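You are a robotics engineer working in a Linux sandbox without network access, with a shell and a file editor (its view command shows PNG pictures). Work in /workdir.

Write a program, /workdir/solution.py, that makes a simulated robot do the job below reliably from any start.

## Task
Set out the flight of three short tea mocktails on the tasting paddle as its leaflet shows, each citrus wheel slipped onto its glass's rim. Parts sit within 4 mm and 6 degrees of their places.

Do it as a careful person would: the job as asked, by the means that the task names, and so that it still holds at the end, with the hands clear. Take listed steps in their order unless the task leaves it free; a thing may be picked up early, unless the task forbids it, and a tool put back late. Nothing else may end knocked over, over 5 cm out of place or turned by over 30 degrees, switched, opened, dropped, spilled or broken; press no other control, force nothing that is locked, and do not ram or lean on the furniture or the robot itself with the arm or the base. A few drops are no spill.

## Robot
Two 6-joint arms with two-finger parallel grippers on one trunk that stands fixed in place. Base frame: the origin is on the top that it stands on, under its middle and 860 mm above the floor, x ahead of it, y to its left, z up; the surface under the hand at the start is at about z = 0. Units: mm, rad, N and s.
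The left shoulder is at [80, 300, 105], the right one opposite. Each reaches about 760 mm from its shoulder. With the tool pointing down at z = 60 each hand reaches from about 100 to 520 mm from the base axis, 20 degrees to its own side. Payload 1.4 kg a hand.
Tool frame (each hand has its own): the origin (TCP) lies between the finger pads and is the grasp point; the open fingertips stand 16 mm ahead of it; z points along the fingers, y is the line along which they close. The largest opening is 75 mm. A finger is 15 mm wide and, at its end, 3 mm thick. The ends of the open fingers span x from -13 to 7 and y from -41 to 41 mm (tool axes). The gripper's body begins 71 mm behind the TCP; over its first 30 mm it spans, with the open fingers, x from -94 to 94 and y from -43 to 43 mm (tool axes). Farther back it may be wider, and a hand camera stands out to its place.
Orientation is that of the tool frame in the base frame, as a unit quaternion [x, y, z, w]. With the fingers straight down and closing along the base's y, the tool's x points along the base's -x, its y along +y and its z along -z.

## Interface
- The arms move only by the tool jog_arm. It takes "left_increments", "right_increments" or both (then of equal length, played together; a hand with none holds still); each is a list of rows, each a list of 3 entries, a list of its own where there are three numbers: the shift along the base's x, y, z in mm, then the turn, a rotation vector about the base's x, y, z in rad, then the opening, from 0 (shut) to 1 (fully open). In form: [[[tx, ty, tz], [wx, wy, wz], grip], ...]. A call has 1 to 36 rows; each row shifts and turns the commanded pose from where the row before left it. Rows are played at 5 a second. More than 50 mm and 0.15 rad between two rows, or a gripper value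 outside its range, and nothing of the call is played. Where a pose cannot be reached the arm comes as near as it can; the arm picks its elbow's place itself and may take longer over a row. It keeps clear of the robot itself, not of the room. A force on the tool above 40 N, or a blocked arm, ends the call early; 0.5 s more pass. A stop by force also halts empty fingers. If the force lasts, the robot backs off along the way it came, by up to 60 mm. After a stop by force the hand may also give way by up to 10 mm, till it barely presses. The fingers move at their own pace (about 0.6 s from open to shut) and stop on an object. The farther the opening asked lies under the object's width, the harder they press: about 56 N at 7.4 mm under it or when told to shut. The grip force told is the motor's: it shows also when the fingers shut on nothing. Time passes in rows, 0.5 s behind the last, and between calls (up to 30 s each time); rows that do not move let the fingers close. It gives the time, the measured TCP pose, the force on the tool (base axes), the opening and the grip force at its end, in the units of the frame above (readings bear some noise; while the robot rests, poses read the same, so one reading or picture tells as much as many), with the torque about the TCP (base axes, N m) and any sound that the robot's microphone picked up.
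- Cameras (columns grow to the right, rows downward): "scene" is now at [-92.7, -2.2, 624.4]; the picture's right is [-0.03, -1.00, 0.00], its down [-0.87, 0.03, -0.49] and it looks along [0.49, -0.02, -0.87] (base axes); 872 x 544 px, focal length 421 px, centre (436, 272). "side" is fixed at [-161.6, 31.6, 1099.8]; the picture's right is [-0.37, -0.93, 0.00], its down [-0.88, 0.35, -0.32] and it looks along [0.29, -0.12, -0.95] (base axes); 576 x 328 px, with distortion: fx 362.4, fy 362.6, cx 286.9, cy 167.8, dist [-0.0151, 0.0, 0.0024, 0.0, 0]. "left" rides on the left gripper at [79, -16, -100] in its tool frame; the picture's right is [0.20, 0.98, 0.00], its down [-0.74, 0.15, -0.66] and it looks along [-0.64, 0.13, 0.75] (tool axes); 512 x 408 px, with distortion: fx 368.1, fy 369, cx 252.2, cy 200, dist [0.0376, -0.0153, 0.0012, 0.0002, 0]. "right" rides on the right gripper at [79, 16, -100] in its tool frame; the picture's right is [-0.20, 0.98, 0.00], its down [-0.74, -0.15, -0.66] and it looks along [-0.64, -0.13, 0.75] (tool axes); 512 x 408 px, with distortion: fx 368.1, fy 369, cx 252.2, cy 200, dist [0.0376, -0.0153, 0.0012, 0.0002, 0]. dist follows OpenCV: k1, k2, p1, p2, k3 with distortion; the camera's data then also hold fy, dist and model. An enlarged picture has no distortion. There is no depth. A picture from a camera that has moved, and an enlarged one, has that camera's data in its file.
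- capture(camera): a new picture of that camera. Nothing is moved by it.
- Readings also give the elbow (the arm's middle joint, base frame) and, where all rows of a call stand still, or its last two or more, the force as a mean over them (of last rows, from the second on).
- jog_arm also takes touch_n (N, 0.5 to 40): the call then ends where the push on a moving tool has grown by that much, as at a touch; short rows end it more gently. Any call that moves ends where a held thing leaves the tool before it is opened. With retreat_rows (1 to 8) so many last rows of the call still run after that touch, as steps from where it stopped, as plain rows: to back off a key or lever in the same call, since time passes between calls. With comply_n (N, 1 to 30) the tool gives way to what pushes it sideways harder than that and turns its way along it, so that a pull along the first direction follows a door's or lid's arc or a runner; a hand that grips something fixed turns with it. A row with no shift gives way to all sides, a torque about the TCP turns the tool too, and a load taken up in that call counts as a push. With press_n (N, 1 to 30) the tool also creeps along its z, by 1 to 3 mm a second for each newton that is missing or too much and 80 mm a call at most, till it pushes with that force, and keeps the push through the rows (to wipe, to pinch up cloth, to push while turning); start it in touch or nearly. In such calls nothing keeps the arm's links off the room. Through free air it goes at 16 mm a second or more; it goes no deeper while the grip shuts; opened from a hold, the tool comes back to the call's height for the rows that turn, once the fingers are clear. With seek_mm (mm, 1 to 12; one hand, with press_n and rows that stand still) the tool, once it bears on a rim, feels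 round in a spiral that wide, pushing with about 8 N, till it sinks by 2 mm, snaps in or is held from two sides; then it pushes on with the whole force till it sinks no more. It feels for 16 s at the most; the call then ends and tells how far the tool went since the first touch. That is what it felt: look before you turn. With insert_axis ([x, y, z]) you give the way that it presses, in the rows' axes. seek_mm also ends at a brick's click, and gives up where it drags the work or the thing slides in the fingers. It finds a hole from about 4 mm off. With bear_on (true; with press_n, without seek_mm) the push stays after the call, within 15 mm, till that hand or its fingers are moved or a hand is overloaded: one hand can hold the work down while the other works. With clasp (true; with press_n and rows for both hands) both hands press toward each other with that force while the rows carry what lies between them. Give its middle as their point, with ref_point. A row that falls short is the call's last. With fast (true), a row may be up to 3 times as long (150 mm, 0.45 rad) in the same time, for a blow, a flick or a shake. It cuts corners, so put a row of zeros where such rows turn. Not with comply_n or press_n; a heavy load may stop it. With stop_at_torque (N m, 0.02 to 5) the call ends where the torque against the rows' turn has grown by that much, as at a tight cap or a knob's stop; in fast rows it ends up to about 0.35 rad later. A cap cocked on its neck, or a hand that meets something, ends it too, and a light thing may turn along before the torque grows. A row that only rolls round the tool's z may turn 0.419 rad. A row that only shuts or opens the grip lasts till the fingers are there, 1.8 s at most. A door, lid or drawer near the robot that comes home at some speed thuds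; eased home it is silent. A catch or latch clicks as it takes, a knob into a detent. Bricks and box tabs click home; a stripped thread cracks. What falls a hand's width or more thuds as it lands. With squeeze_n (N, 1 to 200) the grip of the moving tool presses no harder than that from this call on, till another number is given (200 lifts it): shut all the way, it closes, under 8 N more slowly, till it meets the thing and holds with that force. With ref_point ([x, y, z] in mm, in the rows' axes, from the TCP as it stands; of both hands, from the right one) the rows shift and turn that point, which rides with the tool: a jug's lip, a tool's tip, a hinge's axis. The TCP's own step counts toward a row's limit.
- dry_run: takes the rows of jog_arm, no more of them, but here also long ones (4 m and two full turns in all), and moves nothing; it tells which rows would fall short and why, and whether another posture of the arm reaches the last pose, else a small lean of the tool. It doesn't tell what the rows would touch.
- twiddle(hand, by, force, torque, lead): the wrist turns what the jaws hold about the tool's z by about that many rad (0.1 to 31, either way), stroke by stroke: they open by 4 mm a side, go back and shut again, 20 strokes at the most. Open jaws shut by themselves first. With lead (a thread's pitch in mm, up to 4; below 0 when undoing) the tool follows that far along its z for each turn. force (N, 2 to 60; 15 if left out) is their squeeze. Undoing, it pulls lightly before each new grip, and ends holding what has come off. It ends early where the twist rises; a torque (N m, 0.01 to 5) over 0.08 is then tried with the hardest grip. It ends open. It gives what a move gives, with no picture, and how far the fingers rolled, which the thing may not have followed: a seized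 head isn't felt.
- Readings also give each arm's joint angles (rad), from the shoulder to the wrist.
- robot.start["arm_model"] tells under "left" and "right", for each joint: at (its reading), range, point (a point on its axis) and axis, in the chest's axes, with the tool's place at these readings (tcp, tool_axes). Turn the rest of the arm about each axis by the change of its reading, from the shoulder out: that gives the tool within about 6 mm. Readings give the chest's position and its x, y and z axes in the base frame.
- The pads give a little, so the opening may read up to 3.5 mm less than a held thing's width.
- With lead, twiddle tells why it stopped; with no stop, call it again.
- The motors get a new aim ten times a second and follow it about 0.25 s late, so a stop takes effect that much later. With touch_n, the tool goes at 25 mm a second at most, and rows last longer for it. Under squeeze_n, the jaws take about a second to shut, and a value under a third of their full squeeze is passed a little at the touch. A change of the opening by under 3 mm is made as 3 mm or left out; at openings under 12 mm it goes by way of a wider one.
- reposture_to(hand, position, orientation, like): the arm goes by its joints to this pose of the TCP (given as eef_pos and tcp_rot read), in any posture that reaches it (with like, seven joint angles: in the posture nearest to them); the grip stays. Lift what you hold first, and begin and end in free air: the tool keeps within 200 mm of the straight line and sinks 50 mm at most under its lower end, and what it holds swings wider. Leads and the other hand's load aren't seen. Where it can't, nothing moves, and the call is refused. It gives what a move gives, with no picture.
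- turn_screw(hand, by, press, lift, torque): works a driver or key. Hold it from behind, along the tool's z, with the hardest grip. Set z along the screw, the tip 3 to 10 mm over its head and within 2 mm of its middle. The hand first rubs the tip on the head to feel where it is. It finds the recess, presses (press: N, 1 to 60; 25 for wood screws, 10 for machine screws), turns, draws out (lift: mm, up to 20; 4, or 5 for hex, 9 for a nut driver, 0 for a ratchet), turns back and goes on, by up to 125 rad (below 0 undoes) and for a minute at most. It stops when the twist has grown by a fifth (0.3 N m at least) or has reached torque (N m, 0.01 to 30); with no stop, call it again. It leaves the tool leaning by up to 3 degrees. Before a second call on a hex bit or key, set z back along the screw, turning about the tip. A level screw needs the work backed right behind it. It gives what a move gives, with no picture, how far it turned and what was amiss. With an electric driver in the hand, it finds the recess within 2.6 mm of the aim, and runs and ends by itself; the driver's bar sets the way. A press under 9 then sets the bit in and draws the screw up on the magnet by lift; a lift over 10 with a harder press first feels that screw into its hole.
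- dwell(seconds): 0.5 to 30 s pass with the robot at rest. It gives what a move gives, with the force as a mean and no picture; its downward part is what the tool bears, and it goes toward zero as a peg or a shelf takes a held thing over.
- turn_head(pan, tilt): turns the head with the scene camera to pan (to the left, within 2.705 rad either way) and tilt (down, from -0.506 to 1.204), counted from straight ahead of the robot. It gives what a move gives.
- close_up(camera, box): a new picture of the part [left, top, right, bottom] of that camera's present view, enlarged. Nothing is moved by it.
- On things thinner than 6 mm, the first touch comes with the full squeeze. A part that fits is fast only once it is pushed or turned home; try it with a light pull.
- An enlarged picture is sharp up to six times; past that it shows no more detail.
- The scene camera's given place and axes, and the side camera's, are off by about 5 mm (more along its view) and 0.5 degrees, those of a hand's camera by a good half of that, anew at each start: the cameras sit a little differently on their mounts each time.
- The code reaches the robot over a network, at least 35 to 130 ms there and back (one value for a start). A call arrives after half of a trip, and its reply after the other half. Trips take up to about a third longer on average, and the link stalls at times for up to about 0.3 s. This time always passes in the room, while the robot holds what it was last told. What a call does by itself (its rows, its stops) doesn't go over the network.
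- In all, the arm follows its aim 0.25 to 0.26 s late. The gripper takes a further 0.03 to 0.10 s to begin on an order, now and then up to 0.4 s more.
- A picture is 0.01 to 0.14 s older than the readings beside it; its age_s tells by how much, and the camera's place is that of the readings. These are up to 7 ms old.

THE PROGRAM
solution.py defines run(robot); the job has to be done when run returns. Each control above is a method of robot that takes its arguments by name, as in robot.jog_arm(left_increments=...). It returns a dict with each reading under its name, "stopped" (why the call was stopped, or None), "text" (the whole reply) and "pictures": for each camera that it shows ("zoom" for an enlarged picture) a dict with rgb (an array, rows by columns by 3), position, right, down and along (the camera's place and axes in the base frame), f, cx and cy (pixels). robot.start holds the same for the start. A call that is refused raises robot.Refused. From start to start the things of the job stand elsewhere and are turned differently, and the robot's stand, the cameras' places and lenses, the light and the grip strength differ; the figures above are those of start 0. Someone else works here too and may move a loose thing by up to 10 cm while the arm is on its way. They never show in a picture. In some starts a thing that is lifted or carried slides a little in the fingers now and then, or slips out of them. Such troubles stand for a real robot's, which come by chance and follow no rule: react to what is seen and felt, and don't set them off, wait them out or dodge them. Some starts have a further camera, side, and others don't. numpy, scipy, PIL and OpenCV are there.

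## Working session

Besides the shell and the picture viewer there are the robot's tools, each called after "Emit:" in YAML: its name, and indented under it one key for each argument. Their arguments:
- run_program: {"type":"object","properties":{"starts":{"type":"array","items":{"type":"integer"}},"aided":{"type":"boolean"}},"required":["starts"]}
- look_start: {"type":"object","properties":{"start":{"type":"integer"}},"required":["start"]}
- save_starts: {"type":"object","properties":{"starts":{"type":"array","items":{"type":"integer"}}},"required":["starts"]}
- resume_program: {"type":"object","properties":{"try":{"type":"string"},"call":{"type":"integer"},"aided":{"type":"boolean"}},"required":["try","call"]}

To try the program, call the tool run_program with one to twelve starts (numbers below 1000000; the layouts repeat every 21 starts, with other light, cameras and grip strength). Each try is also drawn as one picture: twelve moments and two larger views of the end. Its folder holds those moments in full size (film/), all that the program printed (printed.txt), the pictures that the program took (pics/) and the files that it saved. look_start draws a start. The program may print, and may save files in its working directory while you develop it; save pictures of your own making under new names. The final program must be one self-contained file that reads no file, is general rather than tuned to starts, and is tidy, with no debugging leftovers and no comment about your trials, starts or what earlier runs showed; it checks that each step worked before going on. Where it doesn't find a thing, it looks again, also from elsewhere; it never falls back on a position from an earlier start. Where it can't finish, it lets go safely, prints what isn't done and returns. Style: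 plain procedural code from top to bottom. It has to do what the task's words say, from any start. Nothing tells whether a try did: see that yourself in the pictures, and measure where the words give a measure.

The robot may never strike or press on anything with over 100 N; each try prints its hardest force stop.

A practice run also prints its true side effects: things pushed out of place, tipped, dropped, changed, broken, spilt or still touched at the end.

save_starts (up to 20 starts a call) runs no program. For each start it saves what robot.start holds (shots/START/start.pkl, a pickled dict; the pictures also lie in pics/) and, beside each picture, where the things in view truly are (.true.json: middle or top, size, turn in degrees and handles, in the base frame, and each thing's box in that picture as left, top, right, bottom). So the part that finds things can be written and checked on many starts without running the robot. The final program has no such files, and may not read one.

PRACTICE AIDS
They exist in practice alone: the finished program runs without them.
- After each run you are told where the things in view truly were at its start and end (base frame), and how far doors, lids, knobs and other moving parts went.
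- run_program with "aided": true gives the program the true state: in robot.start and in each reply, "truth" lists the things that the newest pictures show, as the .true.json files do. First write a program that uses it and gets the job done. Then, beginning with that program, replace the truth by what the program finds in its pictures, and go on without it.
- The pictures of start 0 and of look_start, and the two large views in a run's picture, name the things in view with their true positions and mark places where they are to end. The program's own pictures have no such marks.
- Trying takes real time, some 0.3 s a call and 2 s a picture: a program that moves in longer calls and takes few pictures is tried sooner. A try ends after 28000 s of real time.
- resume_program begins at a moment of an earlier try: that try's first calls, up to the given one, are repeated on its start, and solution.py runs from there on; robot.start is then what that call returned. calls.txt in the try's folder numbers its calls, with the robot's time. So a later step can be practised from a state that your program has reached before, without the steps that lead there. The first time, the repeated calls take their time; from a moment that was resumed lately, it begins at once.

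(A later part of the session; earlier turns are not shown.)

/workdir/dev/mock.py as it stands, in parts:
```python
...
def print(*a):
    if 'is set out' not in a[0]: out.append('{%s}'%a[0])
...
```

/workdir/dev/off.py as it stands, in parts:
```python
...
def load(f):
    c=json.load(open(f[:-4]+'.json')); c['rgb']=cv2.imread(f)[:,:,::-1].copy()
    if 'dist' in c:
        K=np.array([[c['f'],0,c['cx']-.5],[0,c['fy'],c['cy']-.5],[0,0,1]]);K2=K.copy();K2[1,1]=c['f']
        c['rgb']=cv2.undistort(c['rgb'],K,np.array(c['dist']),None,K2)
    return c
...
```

Emit:
run_program:
  starts: [0,1,2,3,4,5,6,7,8,9,10,11]
  aided: true

```text
start 0: the program ran to its end; ended at 1310 s after 1082 calls; force stops 0; side effects: none; picture: runs/022_start0/film.png
truly, at the start (base frame, mm): tasting paddle middle [332.0, -9.0, 9.0], turned -92.0 degrees; small tulip glass middle [400.0, 229.0, 45.0], turned -12.0 degrees; ice ball middle [319.0, 243.0, 15.0], turned 102.0 degrees; orange wheel middle [335.0, -280.0, 27.0], turned -88.0 degrees; red mocktail flask middle [66.0, -104.0, 49.0], turned 22.0 degrees; red name card middle [460.0, 15.0, 26.0], turned -90.0 degrees; small tulip glass middle [317.0, 351.0, 45.0], turned -83.0 degrees; ice ball middle [382.0, 454.0, 15.0], turned -25.0 degrees; lemon wheel middle [219.0, -285.0, 27.0], turned -88.0 degrees; yellow mocktail flask middle [268.0, -449.0, 49.0], turned 3.0 degrees; yellow name card middle [459.0, -61.0, 26.0], turned -90.0 degrees; small tulip glass middle [398.0, 318.0, 45.0], turned -80.0 degrees; ice ball middle [107.0, 103.0, 15.0], turned 100.0 degrees; lime wheel middle [277.0, -283.0, 27.0], turned -88.0 degrees; green mocktail flask middle [446.0, -297.0, 49.0], turned 177.0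 degrees; green name card middle [460.0, 91.0, 26.0], turned -90.0 degrees
truly, at the end (base frame, mm): tasting paddle middle [332.0, -9.0, 9.0], turned -92.0 degrees; small tulip glass middle [315.0, 22.0, 57.0], turned -13.0 degrees; ice ball middle [316.0, 21.0, 39.0], turned 55.0 degrees; orange wheel middle [316.0, 94.0, 98.0], turned -94.0 degrees; red mocktail flask middle [385.0, 118.0, 57.0], turned -81.0 degrees; red name card middle [272.0, 123.0, 28.0], turned -92.0 degrees; small tulip glass middle [312.0, -78.0, 57.0], turned -115.0 degrees; ice ball middle [316.0, 112.0, 39.0], turned -87.0 degrees; lemon wheel middle [314.0, -6.0, 98.0], turned -92.0 degrees; yellow mocktail flask middle [381.0, 19.0, 57.0], turned 78.0 degrees; yellow name card middle [268.0, 24.0, 28.0], turned -92.0 degrees; small tulip glass middle [318.0, 122.0, 57.0], turned -95.0 degrees; ice ball middle [312.0, -79.0, 39.0], turned 53.0 degrees; lime wheel middle [310.0, -105.0, 98.0], turned -93.0 degrees; green mocktail flask middle [377.0, -81.0, 57.0], turned -153.0 degrees; green name card middle [266.0, -76.0, 28.0], turned -92.0 degrees

start 1: the program ran to its end; ended at 2618 s after 660 calls; force stops 0; side effects: none; picture: runs/022_start1/film.png
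truly, at the start (base frame, mm): tasting paddle middle [336.0, -129.0, 9.0], turned -90.0 degrees; small tulip glass middle [404.0, 177.0, 45.0], turned -92.0 degrees; ice ball middle [346.0, 250.0, 15.0], turned 98.0 degrees; orange wheel middle [352.0, -373.0, 27.0], turned -64.0 degrees; red mocktail flask middle [160.0, -533.0, 49.0], turned -164.0 degrees; red name card middle [462.0, -79.0, 26.0], turned -89.0 degrees; small tulip glass middle [435.0, 304.0, 45.0], turned -161.0 degrees; ice ball middle [456.0, 80.0, 15.0], turned -115.0 degrees; lemon wheel middle [247.0, -423.0, 27.0], turned -64.0 degrees; yellow mocktail flask middle [139.0, -449.0, 49.0], turned -2.0 degrees; yellow name card middle [463.0, -155.0, 26.0], turned -89.0 degrees; small tulip glass middle [72.0, 83.0, 45.0], turned -179.0 degrees; ice ball middle [136.0, -112.0, 15.0], turned 19.0 degrees; lime wheel middle [299.0, -398.0, 27.0], turned -64.0 degrees; green mocktail flask middle [459.0, -491.0, 49.0], turned -157.0 degrees; green name card middle [461.0, -3.0, 26.0], turned -89.0 degrees
truly, at the end (base frame, mm): tasting paddle middle [336.0, -129.0, 9.0], turned -90.0 degrees; small tulip glass middle [404.0, 177.0, 45.0], turned -92.0 degrees; ice ball middle [346.0, 250.0, 15.0], turned 98.0 degrees; orange wheel middle [352.0, -373.0, 27.0], turned -64.0 degrees; red mocktail flask middle [361.0, -47.0, 37.0], turned -29.0 degrees; red name card middle [462.0, -79.0, 26.0], turned -89.0 degrees; small tulip glass middle [435.0, 304.0, 45.0], turned -161.0 degrees; ice ball middle [456.0, 80.0, 15.0], turned -115.0 degrees; lemon wheel middle [247.0, -423.0, 27.0], turned -64.0 degrees; yellow mocktail flask middle [383.0, -99.0, 57.0], turned 116.0 degrees; yellow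 name card middle [463.0, -155.0, 26.0], turned -89.0 degrees; small tulip glass middle [72.0, 83.0, 45.0], turned -179.0 degrees; ice ball middle [136.0, -112.0, 15.0], turned 19.0 degrees; lime wheel middle [299.0, -398.0, 27.0], turned -64.0 degrees; green mocktail flask middle [383.0, -199.0, 57.0], turned -143.0 degrees; green name card middle [461.0, -3.0, 26.0], turned -89.0 degrees
~~~~~~~~~^^^^^^^^^^^^^^^^^
  File "solution.py", line 945, in travel
    follow(world, hand, best[1:], 18.0 if load else 28.0)
    ~~~~~~^^^^^^^^^^^^^^^^^^^^^^^^^^^^^^^^^^^^^^^^^^^^^^^
  File "solution.py", line 804, in follow
    jog(world, hand, steps_between([forward(FEET[hand], aim) for aim in aims]), 1)
    ~~~^^^^^^^^^^^^^^^^^^^^^^^^^^^^^^^^^^^^^^^^^^^^^^^^^^^^^^^^^^^^^^^^^^^^^^^^^^^
  File "solution.py", line 1596, in jog
    if r.get('t',0)>TIME_LIMIT: raise RuntimeError('dev time limit')
                                ^^^^^^^^^^^^^^^^^^^^^^^^^^^^^^^^^^^^
RuntimeError: dev time limit

start 2: the program ran to its end; ended at 1160 s after 1087 calls; force stops 0; side effects: none; picture: runs/022_start2/film.png
truly, at the start (base frame, mm): tasting paddle middle [306.0, -19.0, 9.0], turned -88.0 degrees; small tulip glass middle [378.0, 226.0, 45.0], turned 47.0 degrees; ice ball middle [455.0, 188.0, 15.0], turned 172.0 degrees; orange wheel middle [403.0, -278.0, 27.0], turned -100.0 degrees; red mocktail flask middle [146.0, -229.0, 49.0], turned 105.0 degrees; red name card middle [443.0, -37.0, 26.0], turned -95.0 degrees; small tulip glass middle [304.0, 420.0, 45.0], turned -10.0 degrees; ice ball middle [141.0, 31.0, 15.0], turned 142.0 degrees; lemon wheel middle [289.0, -257.0, 27.0], turned -100.0 degrees; yellow mocktail flask middle [309.0, -420.0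, 49.0], turned 121.0 degrees; yellow name card middle [437.0, -112.0, 26.0], turned -95.0 degrees; small tulip glass middle [441.0, 319.0, 45.0], turned 15.0 degrees; ice ball middle [144.0, 89.0, 15.0], turned -17.0 degrees; lime wheel middle [346.0, -267.0, 27.0], turned -100.0 degrees; green mocktail flask middle [157.0, -335.0, 49.0], turned 96.0 degrees; green name card middle [450.0, 39.0, 26.0], turned -95.0 degrees
truly, at the end (base frame, mm): tasting paddle middle [306.0, -19.0, 9.0], turned -88.0 degrees; small tulip glass middle [283.0, 110.0, 57.0], turned 18.0 degrees; ice ball middle [284.0, 100.0, 39.0], turned 117.0 degrees; orange wheel middle [283.0, 82.0, 98.0], turned -87.0 degrees; red mocktail flask middle [349.0, 112.0, 57.0], turned 46.0 degrees; red name card middle [238.0, 108.0, 28.0], turned -88.0 degrees; small tulip glass middle [289.0, -90.0, 57.0], turned -84.0 degrees; ice ball middle [290.0, -90.0, 39.0], turned 145.0 degrees; lemon wheel middle [288.0, -17.0, 98.0], turned -92.0 degrees; yellow mocktail flask middle [352.0, 12.0, 57.0], turned -175.0 degrees; yellow name card middle [239.0, 9.0, 28.0], turned -88.0 degrees; small tulip glass middle [287.0, 11.0, 57.0], turned -58.0 degrees; ice ball middle [286.0, 10.0, 39.0], turned 1.0 degrees; lime wheel middle [290.0, -117.0, 98.0], turned -91.0 degrees; green mocktail flask middle [356.0, -88.0, 57.0], turned 124.0 degrees; green name card middle [243.0, -91.0, 28.0], turned -88.0 degrees

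start 3: the program ran to its end; ended at 1280 s after 1190 calls; force stops 0; side effects: none; picture: runs/022_start3/film.png
truly, at the start (base frame, mm): tasting paddle middle [319.0, -110.0, 9.0], turned -86.0 degrees; small tulip glass middle [106.0, 100.0, 45.0], turned 123.0 degrees; ice ball middle [392.0, 130.0, 15.0], turned -74.0 degrees; orange wheel middle [351.0, -373.0, 27.0], turned -91.0 degrees; red mocktail flask middle [231.0, -486.0, 49.0], turned -30.0 degrees; red name card middle [446.0, -101.0, 26.0], turned -90.0 degrees; small tulip glass middle [309.0, 144.0, 45.0], turned -130.0 degrees; ice ball middle [301.0, 235.0, 15.0], turned 65.0 degrees; lemon wheel middle [235.0, -370.0, 27.0], turned -91.0 degrees; yellow mocktail flask middle [431.0, -468.0, 49.0], turned 88.0 degrees; yellow name card middle [447.0, -177.0, 26.0], turned -90.0 degrees; small tulip glass middle [431.0, 346.0, 45.0], turned 151.0 degrees; ice ball middle [116.0, -110.0, 15.0], turned 21.0 degrees; lime wheel middle [293.0, -371.0, 27.0], turned -91.0 degrees; green mocktail flask middle [326.0, -469.0, 49.0], turned -122.0 degrees; green name card middle [446.0, -25.0, 26.0], turned -90.0 degrees
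truly, at the end (base frame, mm): tasting paddle middle [319.0, -110.0, 9.0], turned -86.0 degrees; small tulip glass middle [305.0, -181.0, 57.0], turned 38.0 degrees; ice ball middle [291.0, 20.0, 39.0], turned -103.0 degrees; orange wheel middle [293.0, -8.0, 98.0], turned 92.0 degrees; red mocktail flask middle [358.0, 23.0, 57.0], turned 80.0 degrees; red name card middle [246.0, 15.0, 28.0], turned -86.0 degrees; small tulip glass middle [299.0, -81.0, 57.0], turned -141.0 degrees; ice ball middle [298.0, -80.0, 39.0], turned 10.0 degrees; lemon wheel middle [301.0, -109.0, 98.0], turned 95.0 degrees; yellow mocktail flask middle [365.0, -76.0, 57.0], turned 136.0 degrees; yellow name card middle [252.0, -84.0, 28.0], turned -86.0 degrees; small tulip glass middle [292.0, 19.0, 57.0], turned 79.0 degrees; ice ball middle [305.0, -182.0, 39.0], turned -24.0 degrees; lime wheel middle [309.0, -209.0, 98.0], turned -85.0 degrees; green mocktail flask middle [372.0, -176.0, 57.0], turned -74.0 degrees; green name card middle [260.0, -185.0, 28.0], turned -86.0 degrees

start 4: the program ran to its end; ended at 1252 s after 1165 calls; force stops 0; side effects: none; picture: runs/022_start4/film.png
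truly, at the start (base frame, mm): tasting paddle middle [325.0, 94.0, 9.0], turned -94.0 degrees; small tulip glass middle [340.0, 538.0, 45.0], turned 80.0 degrees; ice ball middle [147.0, 429.0, 15.0], turned 83.0 degrees; orange wheel middle [376.0, -222.0, 27.0], turned -112.0 degrees; red mocktail flask middle [161.0, -88.0, 49.0], turned -161.0 degrees; red name card middle [452.0, 151.0, 26.0], turned -91.0 degrees; small tulip glass middle [446.0, 472.0, 45.0], turned 67.0 degrees; ice ball middle [144.0, 133.0, 15.0], turned -141.0 degrees; lemon wheel middle [269.0, -178.0, 27.0], turned -112.0 degrees; yellow mocktail flask middle [222.0, -306.0, 49.0], turned 146.0 degrees; yellow name card middle [451.0, 75.0, 26.0], turned -91.0 degrees; small tulip glass middle [466.0, 358.0, 45.0], turned 27.0 degrees; ice ball middle [390.0, 342.0, 15.0], turned -116.0 degrees; lime wheel middle [323.0, -200.0, 27.0], turned -112.0 degrees; green mocktail flask middle [319.0, -310.0, 49.0], turned -142.0 degrees; green name card middle [454.0, 227.0, 26.0], turned -91.0 degrees
truly, at the end (base frame, mm): tasting paddle middle [325.0, 94.0, 9.0], turned -94.0 degrees; small tulip glass middle [301.0, 26.0, 57.0], turned 1.0 degrees; ice ball middle [316.0, 223.0, 39.0], turned -12.0 degrees; orange wheel middle [313.0, 197.0, 98.0], turned -91.0 degrees; red mocktail flask middle [381.0, 220.0, 57.0], turned -105.0 degrees; red name card middle [269.0, 228.0, 28.0], turned -94.0 degrees; small tulip glass middle [315.0, 224.0, 57.0], turned 33.0 degrees; ice ball middle [302.0, 25.0, 39.0], turned -116.0 degrees; lemon wheel middle [306.0, 98.0, 98.0], turned -93.0 degrees; yellow mocktail flask middle [374.0, 120.0, 57.0], turned -127.0 degrees; yellow name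 card middle [263.0, 127.0, 28.0], turned -94.0 degrees; small tulip glass middle [308.0, 125.0, 57.0], turned 9.0 degrees; ice ball middle [308.0, 125.0, 39.0], turned -150.0 degrees; lime wheel middle [300.0, -2.0, 98.0], turned -94.0 degrees; green mocktail flask middle [367.0, 20.0, 57.0], turned -117.0 degrees; green name card middle [255.0, 28.0, 28.0], turned -94.0 degrees

start 5: the program ran to its end; ended at 1366 s after 1133 calls; force stops 0; side effects: none; picture: runs/022_start5/film.png
truly, at the start (base frame, mm): tasting paddle middle [263.0, 37.0, 9.0], turned -93.0 degrees; small tulip glass middle [385.0, 305.0, 45.0], turned -116.0 degrees; ice ball middle [293.0, 260.0, 15.0], turned 26.0 degrees; orange wheel middle [400.0, -206.0, 27.0], turned -90.0 degrees; red mocktail flask middle [162.0, -309.0, 49.0], turned 51.0 degrees; red name card middle [438.0, 31.0, 26.0], turned -77.0 degrees; small tulip glass middle [362.0, 459.0, 45.0], turned 32.0 degrees; ice ball middle [125.0, 221.0, 15.0], turned 64.0 degrees; lemon wheel middle [284.0, -206.0, 27.0], turned -90.0 degrees; yellow mocktail flask middle [347.0, -375.0, 49.0], turned 12.0 degrees; yellow name card middle [456.0, -43.0, 26.0], turned -77.0 degrees; small tulip glass middle [84.0, 89.0, 45.0], turned -77.0 degrees; ice ball middle [164.0, 394.0, 15.0], turned 19.0 degrees; lime wheel middle [342.0, -206.0, 27.0], turned -90.0 degrees; green mocktail flask middle [255.0, -303.0, 49.0], turned 157.0 degrees; green name card middle [421.0, 105.0, 26.0], turned -77.0 degrees
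truly, at the end (base frame, mm): tasting paddle middle [263.0, 37.0, 9.0], turned -93.0 degrees; small tulip glass middle [241.0, -33.0, 57.0], turned -151.0 degrees; ice ball middle [242.0, -35.0, 39.0], turned -50.0 degrees; orange wheel middle [251.0, 140.0, 98.0], turned -89.0 degrees; red mocktail flask middle [317.0, 164.0, 57.0], turned 105.0 degrees; red name card middle [203.0, 169.0, 28.0], turned -93.0 degrees; small tulip glass middle [245.0, 67.0, 57.0], turned -15.0 degrees; ice ball middle [251.0, 166.0, 39.0], turned 7.0 degrees; lemon wheel middle [245.0, 39.0, 98.0], turned -94.0 degrees; yellow mocktail flask middle [311.0, 64.0, 57.0], turned 55.0 degrees; yellow name card middle [199.0, 68.0, 28.0], turned -92.0 degrees; small tulip glass middle [251.0, 167.0, 57.0], turned -51.0 degrees; ice ball middle [246.0, 65.0, 39.0], turned -28.0 degrees; lime wheel middle [241.0, -61.0, 98.0], turned -94.0 degrees; green mocktail flask middle [307.0, -36.0, 57.0], turned -173.0 degrees; green name card middle [196.0, -30.0, 28.0], turned -93.0 degrees

start 6: the program ran to its end; ended at 1548 s after 1320 calls; force stops 0; side effects: none; picture: runs/022_start6/film.png
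truly, at the start (base frame, mm): tasting paddle middle [327.0, -15.0, 9.0], turned -95.0 degrees; small tulip glass middle [119.0, -8.0, 45.0], turned 122.0 degrees; ice ball middle [38.0, 162.0, 15.0], turned -33.0 degrees; orange wheel middle [360.0, -272.0, 27.0], turned -89.0 degrees; red mocktail flask middle [146.0, -196.0, 49.0], turned 129.0 degrees; red name card middle [469.0, -44.0, 26.0], turned -90.0 degrees; small tulip glass middle [347.0, 422.0, 45.0], turned 129.0 degrees; ice ball middle [352.0, 317.0, 15.0], turned 79.0 degrees; lemon wheel middle [244.0, -274.0, 27.0], turned -89.0 degrees; yellow mocktail flask middle [385.0, -351.0, 49.0], turned 146.0 degrees; yellow name card middle [468.0, -120.0, 26.0], turned -90.0 degrees; small tulip glass middle [392.0, 241.0, 45.0], turned -91.0 degrees; ice ball middle [92.0, 415.0, 15.0], turned 84.0 degrees; lime wheel middle [302.0, -273.0, 27.0], turned -89.0 degrees; green mocktail flask middle [288.0, -357.0, 49.0], turned -31.0 degrees; green name card middle [469.0, 32.0, 26.0], turned -90.0 degrees
truly, at the end (base frame, mm): tasting paddle middle [327.0, -15.0, 9.0], turned -95.0 degrees; small tulip glass middle [302.0, -83.0, 57.0], turned 56.0 degrees; ice ball middle [311.0, 15.0, 39.0], turned 50.0 degrees; orange wheel middle [317.0, 89.0, 98.0], turned -98.0 degrees; red mocktail flask middle [386.0, 111.0, 57.0], turned -147.0 degrees; red name card middle [275.0, 120.0, 28.0], turned -95.0 degrees; small tulip glass middle [320.0, 117.0, 57.0], turned 93.0 degrees; ice ball middle [302.0, -93.0, 39.0], turned 10.0 degrees; lemon wheel middle [309.0, -11.0, 98.0], turned -97.0 degrees; yellow mocktail flask middle [378.0, 12.0, 57.0], turned -175.0 degrees; yellow name card middle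 [265.0, 21.0, 28.0], turned -95.0 degrees; small tulip glass middle [311.0, 17.0, 57.0], turned -95.0 degrees; ice ball middle [319.0, 108.0, 39.0], turned -20.0 degrees; lime wheel middle [299.0, -110.0, 98.0], turned -92.0 degrees; green mocktail flask middle [368.0, -89.0, 57.0], turned 8.0 degrees; green name card middle [257.0, -79.0, 28.0], turned -95.0 degrees

start 7: the program ran to its end; ended at 1399 s after 1275 calls; force stops 0; side effects: none; picture: runs/022_start7/film.png
truly, at the start (base frame, mm): tasting paddle middle [304.0, 45.0, 9.0], turned -94.0 degrees; small tulip glass middle [343.0, 436.0, 45.0], turned -83.0 degrees; ice ball middle [167.0, 19.0, 15.0], turned 43.0 degrees; orange wheel middle [405.0, -224.0, 27.0], turned -95.0 degrees; red mocktail flask middle [138.0, -249.0, 49.0], turned 16.0 degrees; red name card middle [452.0, 104.0, 26.0], turned -93.0 degrees; small tulip glass middle [425.0, 321.0, 45.0], turned -96.0 degrees; ice ball middle [193.0, 499.0, 15.0], turned -131.0 degrees; lemon wheel middle [290.0, -213.0, 27.0], turned -95.0 degrees; yellow mocktail flask middle [417.0, -316.0, 49.0], turned 60.0 degrees; yellow name card middle [448.0, 28.0, 26.0], turned -93.0 degrees; small tulip glass middle [457.0, 419.0, 45.0], turned 82.0 degrees; ice ball middle [107.0, 150.0, 15.0], turned 135.0 degrees; lime wheel middle [347.0, -218.0, 27.0], turned -95.0 degrees; green mocktail flask middle [456.0, -125.0, 49.0], turned 154.0 degrees; green name card middle [456.0, 180.0, 26.0], turned -93.0 degrees
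truly, at the end (base frame, mm): tasting paddle middle [304.0, 45.0, 9.0], turned -94.0 degrees; small tulip glass middle [294.0, 176.0, 57.0], turned -114.0 degrees; ice ball middle [287.0, 74.0, 39.0], turned 21.0 degrees; orange wheel middle [293.0, 148.0, 98.0], turned -93.0 degrees; red mocktail flask middle [360.0, 171.0, 57.0], turned 69.0 degrees; red name card middle [249.0, 178.0, 28.0], turned -94.0 degrees; small tulip glass middle [287.0, 76.0, 57.0], turned -100.0 degrees; ice ball middle [280.0, -31.0, 39.0], turned 103.0 degrees; lemon wheel middle [285.0, 48.0, 98.0], turned -90.0 degrees; yellow mocktail flask middle [353.0, 71.0, 57.0], turned 114.0 degrees; yellow name card middle [241.0, 78.0, 28.0], turned -94.0 degrees; small tulip glass middle [281.0, -23.0, 57.0], turned 48.0 degrees; ice ball middle [294.0, 168.0, 39.0], turned 151.0 degrees; lime wheel middle [279.0, -51.0, 98.0], turned -96.0 degrees; green mocktail flask middle [347.0, -27.0, 57.0], turned 179.0 degrees; green name card middle [234.0, -21.0, 28.0], turned -94.0 degrees

start 8: the program ran to its end; ended at 1253 s after 1105 calls; force stops 0; side effects: none; picture: runs/022_start8/film.png
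truly, at the start (base frame, mm): tasting paddle middle [331.0, -111.0, 9.0], turned -91.0 degrees; small tulip glass middle [447.0, 134.0, 45.0], turned -141.0 degrees; ice ball middle [86.0, -13.0, 15.0], turned 3.0 degrees; orange wheel middle [389.0, -399.0, 27.0], turned -83.0 degrees; red mocktail flask middle [164.0, -189.0, 49.0], turned 81.0 degrees; red name card middle [456.0, -163.0, 26.0], turned -91.0 degrees; small tulip glass middle [331.0, 316.0, 45.0], turned 88.0 degrees; ice ball middle [343.0, 249.0, 15.0], turned 146.0 degrees; lemon wheel middle [274.0, -414.0, 27.0], turned -83.0 degrees; yellow mocktail flask middle [201.0, -494.0, 49.0], turned -119.0 degrees; yellow name card middle [454.0, -239.0, 26.0], turned -91.0 degrees; small tulip glass middle [413.0, 262.0, 45.0], turned 170.0 degrees; ice ball middle [208.0, -70.0, 15.0], turned -111.0 degrees; lime wheel middle [331.0, -407.0, 27.0], turned -83.0 degrees; green mocktail flask middle [355.0, -528.0, 49.0], turned -2.0 degrees; green name card middle [458.0, -87.0, 26.0], turned -91.0 degrees
truly, at the end (base frame, mm): tasting paddle middle [331.0, -111.0, 9.0], turned -91.0 degrees; small tulip glass middle [311.0, -180.0, 57.0], turned -157.0 degrees; ice ball middle [315.0, 9.0, 39.0], turned -68.0 degrees; orange wheel middle [315.0, -9.0, 98.0], turned 88.0 degrees; red mocktail flask middle [382.0, 18.0, 57.0], turned 111.0 degrees; red name card middle [269.0, 20.0, 28.0], turned -91.0 degrees; small tulip glass middle [315.0, 19.0, 57.0], turned 71.0 degrees; ice ball middle [303.0, -78.0, 40.0], turned 175.0 degrees; lemon wheel middle [306.0, -107.0, 100.0], turned 90.0 degrees; yellow mocktail flask middle [379.0, -82.0, 57.0], turned -30.0 degrees; yellow name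 card middle [267.0, -80.0, 28.0], turned -91.0 degrees; small tulip glass middle [311.0, -80.0, 59.0], turned 121.0 degrees; ice ball middle [312.0, -180.0, 39.0], turned 171.0 degrees; lime wheel middle [311.0, -208.0, 98.0], turned 91.0 degrees; green mocktail flask middle [377.0, -183.0, 57.0], turned 56.0 degrees; green name card middle [265.0, -180.0, 28.0], turned -91.0 degrees
solution.py:890: RuntimeWarning: invalid value encountered in arccos
  slant = np.arccos(-tool_at(model, joints)[2, 2]) - 10 * DEG

start 9: the program ran to its end; ended at 1232 s after 1090 calls; force stops 0; side effects: none; picture: runs/022_start9/film.png
truly, at the start (base frame, mm): tasting paddle middle [272.0, -112.0, 9.0], turned -97.0 degrees; small tulip glass middle [303.0, 145.0, 45.0], turned -171.0 degrees; ice ball middle [377.0, 147.0, 15.0], turned 147.0 degrees; orange wheel middle [383.0, -352.0, 27.0], turned -87.0 degrees; red mocktail flask middle [168.0, -499.0, 49.0], turned -95.0 degrees; red name card middle [431.0, -23.0, 26.0], turned -88.0 degrees; small tulip glass middle [296.0, 299.0, 45.0], turned 90.0 degrees; ice ball middle [136.0, -100.0, 15.0], turned -14.0 degrees; lemon wheel middle [267.0, -358.0, 27.0], turned -87.0 degrees; yellow mocktail flask middle [444.0, -484.0, 49.0], turned 144.0 degrees; yellow name card middle [434.0, -99.0, 26.0], turned -88.0 degrees; small tulip glass middle [398.0, 259.0, 45.0], turned 130.0 degrees; ice ball middle [132.0, 187.0, 15.0], turned -129.0 degrees; lime wheel middle [325.0, -355.0, 27.0], turned -87.0 degrees; green mocktail flask middle [301.0, -441.0, 49.0], turned -9.0 degrees; green name card middle [429.0, 53.0, 26.0], turned -88.0 degrees
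truly, at the end (base frame, mm): tasting paddle middle [272.0, -112.0, 9.0], turned -97.0 degrees; small tulip glass middle [246.0, -179.0, 57.0], turned 153.0 degrees; ice ball middle [270.0, 18.0, 39.0], turned 126.0 degrees; orange wheel middle [266.0, -8.0, 98.0], turned 79.0 degrees; red mocktail flask middle [335.0, 11.0, 57.0], turned 3.0 degrees; red name card middle [224.0, 24.0, 28.0], turned -96.0 degrees; small tulip glass middle [269.0, 19.0, 57.0], turned 68.0 degrees; ice ball middle [245.0, -181.0, 39.0], turned -64.0 degrees; lemon wheel middle [255.0, -107.0, 98.0], turned 84.0 degrees; yellow mocktail flask middle [324.0, -87.0, 57.0], turned -162.0 degrees; yellow name card middle [211.0, -73.0, 28.0], turned -97.0 degrees; small tulip glass middle [258.0, -79.0, 57.0], turned 62.0 degrees; ice ball middle [258.0, -82.0, 39.0], turned -150.0 degrees; lime wheel middle [243.0, -207.0, 98.0], turned 82.0 degrees; green mocktail flask middle [312.0, -187.0, 57.0], turned 42.0 degrees; green name card middle [200.0, -173.0, 28.0], turned -97.0 degrees

start 10: the program ran to its end; ended at 1240 s after 1100 calls; force stops 0; side effects: none; picture: runs/022_start10/film.png
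truly, at the start (base frame, mm): tasting paddle middle [305.0, -110.0, 9.0], turned -90.0 degrees; small tulip glass middle [133.0, 145.0, 45.0], turned 39.0 degrees; ice ball middle [151.0, -17.0, 15.0], turned 13.0 degrees; orange wheel middle [412.0, -360.0, 27.0], turned -87.0 degrees; red mocktail flask middle [241.0, -464.0, 49.0], turned 105.0 degrees; red name card middle [424.0, -110.0, 26.0], turned -94.0 degrees; small tulip glass middle [261.0, 350.0, 45.0], turned 163.0 degrees; ice ball middle [464.0, 138.0, 15.0], turned 126.0 degrees; lemon wheel middle [297.0, -366.0, 27.0], turned -87.0 degrees; yellow mocktail flask middle [349.0, -483.0, 49.0], turned 132.0 degrees; yellow name card middle [419.0, -185.0, 26.0], turned -94.0 degrees; small tulip glass middle [315.0, 192.0, 45.0], turned 37.0 degrees; ice ball middle [405.0, 128.0, 15.0], turned 133.0 degrees; lime wheel middle [354.0, -363.0, 27.0], turned -87.0 degrees; green mocktail flask middle [94.0, -137.0, 49.0], turned -16.0 degrees; green name card middle [429.0, -34.0, 26.0], turned -94.0 degrees
truly, at the end (base frame, mm): tasting paddle middle [305.0, -110.0, 9.0], turned -90.0 degrees; small tulip glass middle [286.0, -180.0, 57.0], turned -21.0 degrees; ice ball middle [288.0, -178.0, 39.0], turned -33.0 degrees; orange wheel middle [285.0, -7.0, 98.0], turned 91.0 degrees; red mocktail flask middle [353.0, 19.0, 57.0], turned 180.0 degrees; red name card middle [241.0, 19.0, 28.0], turned -90.0 degrees; small tulip glass middle [288.0, -80.0, 57.0], turned 103.0 degrees; ice ball middle [288.0, 17.0, 39.0], turned 80.0 degrees; lemon wheel middle [288.0, -108.0, 98.0], turned 92.0 degrees; yellow mocktail flask middle [353.0, -80.0, 57.0], turned -171.0 degrees; yellow name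 card middle [241.0, -79.0, 28.0], turned -91.0 degrees; small tulip glass middle [286.0, 21.0, 57.0], turned -8.0 degrees; ice ball middle [288.0, -80.0, 39.0], turned 88.0 degrees; lime wheel middle [286.0, -207.0, 98.0], turned -92.0 degrees; green mocktail flask middle [352.0, -180.0, 57.0], turned -42.0 degrees; green name card middle [241.0, -179.0, 28.0], turned -90.0 degrees

start 11: the program ran to its end; ended at 620 s after 673 calls; force stops 0; side effects: none; picture: runs/022_start11/film.png
truly, at the start (base frame, mm): tasting paddle middle [316.0, 75.0, 9.0], turned -89.0 degrees; small tulip glass middle [354.0, 541.0, 45.0], turned 42.0 degrees; ice ball middle [346.0, 354.0, 15.0], turned 5.0 degrees; orange wheel middle [371.0, -181.0, 27.0], turned -87.0 degrees; red mocktail flask middle [469.0, -93.0, 49.0], turned 35.0 degrees; red name card middle [435.0, 69.0, 26.0], turned -91.0 degrees; small tulip glass middle [178.0, 217.0, 45.0], turned 129.0 degrees; ice ball middle [461.0, 261.0, 15.0], turned 26.0 degrees; lemon wheel middle [255.0, -187.0, 27.0], turned -87.0 degrees; yellow mocktail flask middle [97.0, -20.0, 49.0], turned -177.0 degrees; yellow name card middle [435.0, -7.0, 26.0], turned -91.0 degrees; small tulip glass middle [428.0, 358.0, 45.0], turned -59.0 degrees; ice ball middle [382.0, 466.0, 15.0], turned -103.0 degrees; lime wheel middle [313.0, -184.0, 27.0], turned -87.0 degrees; green mocktail flask middle [389.0, -286.0, 49.0], turned 51.0 degrees; green name card middle [436.0, 145.0, 26.0], turned -91.0 degrees
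truly, at the end (base frame, mm): tasting paddle middle [316.0, 75.0, 9.0], turned -89.0 degrees; small tulip glass middle [354.0, 541.0, 45.0], turned 42.0 degrees; ice ball middle [346.0, 354.0, 15.0], turned 5.0 degrees; orange wheel middle [371.0, -181.0, 27.0], turned -87.0 degrees; red mocktail flask middle [463.0, -95.0, 49.0], turned 74.0 degrees; red name card middle [435.0, 69.0, 26.0], turned -91.0 degrees; small tulip glass middle [178.0, 217.0, 45.0], turned 129.0 degrees; ice ball middle [461.0, 261.0, 15.0], turned 26.0 degrees; lemon wheel middle [255.0, -187.0, 27.0], turned -87.0 degrees; yellow mocktail flask middle [97.0, -20.0, 49.0], turned -177.0 degrees; yellow name card middle [435.0, -7.0, 26.0], turned -91.0 degrees; small tulip glass middle [428.0, 358.0, 45.0], turned -59.0 degrees; ice ball middle [382.0, 466.0, 15.0], turned -103.0 degrees; lime wheel middle [313.0, -184.0, 27.0], turned -87.0 degrees; green mocktail flask middle [389.0, -286.0, 49.0], turned 51.0 degrees; green name card middle [436.0, 145.0, 26.0], turned -91.0 degrees
```

```bash
cd /workdir && for s in 0 1 2 3 4 5 6 7 8 9 10 11; do echo "# $s"; grep -E "Trying|Giving|sit right|slipped|cannot|SOUND|Not done|set out|Error" runs/022_start$s/log.txt | cut -c1-150 | head -20; done; python3 - <<'E'
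import pickle
L=pickle.load(open('/workdir/runs/022_start0/log.pkl','rb'))
T=[r['truth'] for n,k,r in L if 'truth' in r][-1]
print(T[0]);print(len(T))
E
ls runs/022_start0 | head -20
```

```text
# 0
[1082] The flight is set out.
# 1
[102] The red flask does not sit right; setting it again.
[106] Trying again: the red flask has been shifted.
[110] Trying again: the red flask has been shifted.
[114] Trying again: the red flask has been shifted.
[118] Trying again: the red flask has been shifted.
[149] Trying again: the right arm was stopped: stopped in row 6 (right hand): the held thing left the tool; the commanded pose is now the measured one
[151] The red flask has slipped out of the fingers.
[352] Trying again: not found: red flask.
[423] Trying again: not found: red flask.
[484] Trying again: not found: red flask.
[547] Trying again: not found: red flask.
[618] Trying again: not found: red flask.
    if r.get('t',0)>TIME_LIMIT: raise RuntimeError('dev time limit')
RuntimeError: dev time limit
# 2
[746] Trying again: the lemon wheel has slid in the fingers.
[1087] The flight is set out.
# 3
[996] The green card does not sit right; setting it again.
[1125] Trying again: the yellow card did not go in.
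[1190] The flight is set out.
# 4
[295] Trying again: the glass 6 did not go in.
[335] Trying again: the glass 6 did not go in.
[1165] The flight is set out.
# 5
[982] The green card does not sit right; setting it again.
[1133] The flight is set out.
# 6
[497] Trying again: no clear way for the left arm.
[865] The lime wheel does not sit right; setting it again.
[1015] The red card does not sit right; setting it again.
[1162] The green card does not sit right; setting it again.
[1320] The flight is set out.
# 7
[253] Trying again: the left arm was stopped: left hand out of reach, approached as far as the arm can.
[274] Trying again: the left arm was stopped: left hand out of reach, approached as far as the arm can.
[347] Trying again: the red flask did not go in.
[403] Trying again: the glass 7 is not where it was.
[1275] The flight is set out.
# 8
[1105] Trying again: no way is found to bring the glass 5 to its place.
[1105] Trying again: no way is found to bring the glass 5 to its place.
[1105] Trying again: no way is found to bring the glass 5 to its place.
[1105] Trying again: no way is found to bring the glass 5 to its place.
[1105] Trying again: no way is found to bring the glass 5 to its place.
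[1105] Trying again: no way is found to bring the glass 5 to its place.
[1105] Trying again: no way is found to bring the glass 5 to its place.
[1105] Trying again: no way is found to bring the glass 5 to its place.
[1105] Trying again: no way is found to bring the glass 5 to its place.
[1105] Trying again: no way is found to bring the glass 5 to its place.
[1105] Trying again: no way is found to bring the glass 5 to its place.
[1105] Trying again: no way is found to bring the glass 5 to its place.
[1105] Trying again: no way is found to bring the glass 5 to its place.
[1105] Trying again: no way is found to bring the glass 5 to its place.
[1105] Trying again: no way is found to bring the glass 5 to its place.
[1105] Trying again: no way is found to bring the glass 5 to its place.
[1105] Giving up: too many tries for the glass step.
[1105] Not done, counted from the paddle's far end: glass 2
# 9
[1090] The flight is set out.
# 10
[600] Trying again: the ball 15 has slid in the fingers.
[1100] The flight is set out.
# 11
[89] Trying again: the red flask did not go in.
[133] Trying again: the red flask did not go in.
[171] Trying again: the red flask did not go in.
[203] Trying again: the red flask did not go in.
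[235] Trying again: the red flask did not go in.
[273] Trying again: the red flask did not go in.
[307] Trying again: the red flask did not go in.
[344] Trying again: the red flask did not go in.
[378] Trying again: the red flask did not go in.
[411] Trying again: the red flask did not go in.
[443] Trying again: the red flask did not go in.
[478] Trying again: the red flask did not go in.
[511] Trying again: the red flask did not go in.
[547] Trying again: the red flask did not go in.
[582] Trying again: the red flask did not go in.
[619] Trying again: the red flask did not go in.
[629] Giving up: too many tries for the flask step.
[673] Not done, counted from the paddle's far end: flask 1, flask 2, flask 3, glass 1, glass 2, glass 3, ball 1, ball 2, ball 3, wheel 1, wheel 2, whe
{'name': 'tasting paddle', 'centre': [332.0, -9.0, 9.0], 'size': [370.0, 156.0, 18.0], 'yaw': -92.0, 'tilt': 0, 'foot_top_z': [0.0, 18.0]}
16
calls.txt
events.pkl
film
film.png
fits.pkl
log.pkl
log.txt
pics
printed.txt
solution.py
```

```bash
cd /workdir && sed -n '1,200p' runs/022_start11/log.txt | cut -c1-140 | grep -v " find " | sed -n '18,95p'
```

```text
    s ball 14  0.71/40 [-0.3 -1.4 -0.1 -0.   0.   0. ] err [-1.3 -0.4 -0. ] tilt 0/0.0
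    s ball 15  0.64/40 [-1.3 -0.9 -0.2 -0.   0.   0. ] err [-2.3  2.2 -0. ] tilt 0/0.0
    s ball 16  0.51/40 [-0.9 -1.  -0.1 -0.   0.  -0. ] err [ 0.1  0.  -0. ] tilt 0/0.0
[12]   travel left [295.5 119.1 166.2] miss [-2.1  2.3  1.2]
    s paddle  0.21/391 [-0.  -0.1 -0.  -0.   0.   0. ] err [ 0.1 -1.8  0. ] tilt 0/0.0
    l paddle  0.39/251 [ 7.6 -0.   2.6  0.5 -2.   2.6] err [-0.7 -1.   0. ] tilt 0/0.0
[15]   travel left [234.3  52.4 164. ] miss [ 1.3 -2.4 -1. ]
    s paddle  0.20/285 [ 0. -0. -0.  0.  0.  0.] err [-0.8 -1.1  0. ] tilt 0/0.0
    l paddle  0.33/327 [ 0.5 -0.9  0.9  0.4  0.   0. ] err [-1.3 -1.1  0. ] tilt 0/0.0
[18]   travel left [348.4 318.  160.4] miss [-0.5  3.1  0.7]
    s paddle  0.21/411 [-0.  0. -0.  0.  0.  0.] err [-1.3 -1.1  0. ] tilt 0/0.0
    l paddle  0.44/364 [ 0.   0.   1.6 -0.2 -0.2 -0. ] err [-1.2 -0.9  0. ] tilt 0/0.0
[22]   travel left [-80.3 497.7 228.6] miss [ 2.5 -2.6  0.2]
[24]   travel right [217.7 -48.4 166.2] miss [-1.9 -2.4  1.2]
    s paddle  0.21/327 [ 0.  0. -0.  0.  0.  0.] err [-1.2 -0.9  0. ] tilt 0/0.0
    r paddle  0.30/339 [ 3.6 11.6  4.9  0.7  0.5 -3.6] err [-1.6 -1.2  0. ] tilt 0/0.0
[27]   travel right [175.9 -16.8 167.9] miss [0.8 1.7 0.3]
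    s paddle  0.21/240 [ 0. -0. -0. -0.  0.  0.] err [-1.6 -1.3  0. ] tilt 0/0.0
    r paddle  0.40/300 [-1.3  1.1  1.6  0.   0.3 -0.2] err [-1.6 -1.2  0. ] tilt 0/0.0
[30]   travel right [ 353.1 -225.3  165.1] miss [ 2.8 -2.5 -0.2]
    s paddle  0.23/411 [-0.  0. -0.  0.  0.  0.] err [-1.6 -1.3  0. ] tilt 0/0.0
    r paddle  0.43/337 [ 1.8 -1.8 -3.9 -0.4 -0.5 -0.2] err [-1.8 -1.1  0. ] tilt 0/0.0
[32] == red flask 0 left 2.0 tilt 34 t None
[34]   travel right [ -84.9 -512.4  224.8] miss [ 0.1  4.2 -1. ]
[37]   travel left [430.3 -65.2 143.6] miss [-6.4  5.8 -1.5]
    s paddle  0.30/172 [ 0.  0.  0.  0. -0. -0.] err [-1.9 -1.1  0. ] tilt 0/0.0
    s red card  0.51/65 [ 0.1  0.2 -0.   0.   0.   0.1] err [-1.9 -0.5 -0. ] tilt 0/0.0
    s lime wheel  0.38/146 [ 0.1  0.   0.1  0.   0.  -0.4] err [-2.3 -2.9  0.5] tilt 0/0.0
    s orange wheel  0.35/144 [-0.1  0.1  0.  -0.   0.  -1.2] err [-1.7 -2.7  0.5] tilt 0/0.0
    l red flask  0.52/64 [ 1.1  1.8  1.3 -0.  -0.1 -0.9] err [-0.2  0.  -0.5] tilt 0/0.0
    s red flask  0.36/90 [-0.2 -1.1  0.   0.  -0.  -0.1] err [-0.5 -1.  -0.5] tilt 0/0.0
[40]   travel left [449.6 -83.2  84.3] miss [ 2.7 -2.5  2.5]
    l red flask  0.38/97 [ 2.1 -0.2 -0.1 -0.2 -0.1  0.1] err [-0.4 -0.9 -0.5] tilt 0/0.0
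[48]   glide 0.3 1.0 in 7
    l red flask  0.42/107 [ 0.7 -0.6  0.7 -0.2  0.   0.2] err [-0.4 -1.  -0.5] tilt 0/0.0
[55]   glide -0.1 0.1 in 6
[56]   shut 36.7 29.7
[60]   glide 0.7 0.2 in 4
    l red flask  0.40/65 [ 4.4 -0.6  2.  -0.9 -3.3  0.3] err [ 2.8 -4.  -0.2] tilt 0/3.8
[63]   travel left [352.4 209.6  78.1] miss [-5.1  2.6  1.9]
    l paddle  0.52/136 [-0.2  0.3  0.2 -0.  -0.1 -0. ] err [-1.9 -0.9  0. ] tilt 0/0.0
    s paddle NO? 0.17/159 [ 0. -0. -0. -0. -0.  0.] err [-1.9 -0.9  0. ] tilt 0/0.0
    l red flask  0.37/63 [ 0.6 -0.1  0.1 -0.1 -0.4  0. ] err [ 1.9 -3.2 -1.6] tilt 4/0.8
    s red flask NO? 0.07/39 [ 0.2  0.1 -0.1 -0.   0.  -0. ] err [ 1.9 -3.2 -2.6] tilt 4/0.8
[74]   glide 0.2 0.6 in 9
    l paddle  0.53/118 [ 0.2 -0.7 -0.  -0.1 -0.1 -0.1] err [-1.8 -0.9  0. ] tilt 0/0.0
    s paddle  0.20/158 [-0. -0. -0. -0.  0.  0.] err [-1.7 -0.9  0. ] tilt 0/0.0
    l red flask  0.37/63 [-0.2 -0.  -0.  -0.   0.2  0. ] err [ 2.3 -3.2 -2. ] tilt 4/0.4
    s red flask NO? 0.13/38 [ 0.1 -0.  -0.1 -0.   0.  -0. ] err [ 2.3 -3.2 -2. ] tilt 4/0.4
[77]   glide -1.0 0.4 in 1
    l paddle  0.49/118 [ 0.1 -0.2  0.1 -0.  -0.  -0. ] err [-1.7 -0.9  0. ] tilt 0/0.0
    s paddle  0.18/156 [ 0. -0. -0. -0.  0.  0.] err [-1.6 -0.9  0. ] tilt 0/0.0
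    l red flask  0.38/64 [-0.1 -0.  -0.  -0.   0.1  0. ] err [ 2.4 -4.2 -1.5] tilt 4/0.6
    s red flask NO? 0.14/38 [ 0.5  0.  -0.2 -0.  -0.1 -0. ] err [ 2.4 -4.2 -1.5] tilt 4/0.6
[87]   glide 6.0 4.3 in 8
    l paddle  0.51/117 [-0.5 -1.  -0.9 -0.2  0.   0. ] err [-1.6 -0.9  0. ] tilt 0/0.0
    s paddle  0.18/157 [ 0. -0.  0. -0. -0.  0.] err [-1.6 -0.9  0. ] tilt 0/0.0
    l red flask  0.35/61 [-4.   0.4  0.7  0.6  5.5 -0. ] err [ 2.3 -2.5 -1. ] tilt 9/4.4
    s red flask NO? 0.24/22 [-0.5 -0.   0.2  0.   0.  -0. ] err [ 2.3 -2.5 -1. ] tilt 9/4.4
[89] Trying again: the red flask did not go in.
    l red flask  0.47/51 [-0.6  0.1 -0.2  0.1  1.3 -0. ] err [ 2.  -3.5 -1.6] tilt 9/5.5
[100]   glide 0.2 0.5 in 9
[101]   travel left [354.  209.9  75.6] miss [-3.3  2.6  0.2]
    l paddle  0.47/130 [-0.  -0.   0.8 -0.  -0.2  0.1] err [-1.5 -0.9  0. ] tilt 0/0.0
    s paddle  0.18/157 [-0. -0. -0. -0. -0. -0.] err [-1.5 -0.8  0. ] tilt 0/0.0
    l red flask  0.39/65 [ 0.5  0.   0.4  0.  -1.  -0. ] err [ 1.9 -3.9 -0.5] tilt 5/0.6
    s red flask NO? 0.14/29 [ 0.2  0.  -0.   0.  -0.1 -0. ] err [ 1.9 -3.9 -0.5] tilt 5/0.6
[112]   glide -0.1 0.3 in 9
    l paddle  0.48/118 [ 0.6 -1.6  0.  -0.2  0.  -0.2] err [-1.6 -0.9  0. ] tilt 0/0.0
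    s paddle  0.23/154 [ 0. -0.  0. -0.  0.  0.] err [-1.6 -0.9  0. ] tilt 0/0.0
    l red flask  0.36/65 [ 0.1  0.  -0.   0.   0.1  0.1] err [ 2.8 -4.4 -0.6] tilt 4/0.9
    s red flask NO? 0.12/33 [ 0.1 -0.  -0.1 -0.   0.   0. ] err [ 2.8 -4.4 -0.6] tilt 4/0.9
[121]   glide -1.1 0.2 in 7
    l paddle  0.55/120 [-0.6  0.6  0.   0.  -0.   0.1] err [-1.6 -0.9  0. ] tilt 0/0.0
    s paddle  0.21/155 [ 0. -0. -0. -0. -0.  0.] err [-1.5 -0.8  0. ] tilt 0/0.0
    l red flask  0.38/64 [ 0.1 -0.  -0.   0.   0.   0.1] err [ 2.6 -3.5 -0.7] tilt 4/0.7
    s red flask NO? 0.14/29 [-0.1  0.   0.  -0.   0.   0. ] err [ 2.6 -3.5 -0.7] tilt 4/0.7
[131]   glide 8.0 3.8 in 8
```

```bash
cd /workdir && cat dev/ov.py; sed -n '56,92p' runs/022_start11/calls.txt | cut -c1-100 | grep -v jog_arm
```

```text
"ov.py run cols width call... : overlays of the fits on the pictures of those calls -> tmp/a.png"
import sys,pickle,glob,cv2,numpy as np,os
run=glob.glob('/workdir/runs/%s*'%sys.argv[1])[0];cols=int(sys.argv[2]);W=int(sys.argv[3])
F=pickle.load(open(run+'/fits.pkl','rb'));L=pickle.load(open(run+'/log.pkl','rb'))
fs=[f for f in sorted(glob.glob(run+'/pics/*.png'),key=lambda f:int(os.path.basename(f).split('_')[0])) if '/000_' not in f]
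idx=[i for i,l in enumerate(L) if i and l[2].get('pictures')];M=dict(zip(idx,fs));ims=[]
for a in sys.argv[4:]:
    c=int(a.rstrip('n'));im=cv2.imread(M[c]);s=W/im.shape[1];im=cv2.resize(im,None,fx=s,fy=s,interpolation=cv2.INTER_CUBIC if s>1 else cv2.INTER_AREA)
    for call,name,ok,px in F:
        if call==c and not a.endswith('n'):
            for u in px*s-.5: cv2.circle(im,(int(u[0]*16),int(u[1]*16)),12,(0,255,0) if ok else (255,0,255),-1,16,4)
    cv2.putText(im,str(c),(4,16),0,.6,(255,255,255),2);ims.append(im)
h=max(i.shape[0] for i in ims);ims=[cv2.copyMakeBorder(i,0,h-i.shape[0],0,max(0,W-i.shape[1]),0)[:,:W] for i in ims]
while len(ims)%cols: ims.append(ims[0]*0)
cv2.imwrite('/workdir/tmp/a.png',np.vstack([np.hstack(ims[i:i+cols]) for i in range(0,len(ims),cols)]))
62 146.9 s close_up
64 153.5 s close_up
65 153.6 s close_up
75 161.2 s close_up
76 161.3 s close_up
78 162.5 s close_up
79 162.6 s close_up
88 169.5 s close_up
89 169.6 s close_up
91 171.5 s close_up
```

```bash
cd /workdir && python3 dev/ov.py 022_start11 3 620 49 62 64 65 75 76
```

```text
(no output)
```

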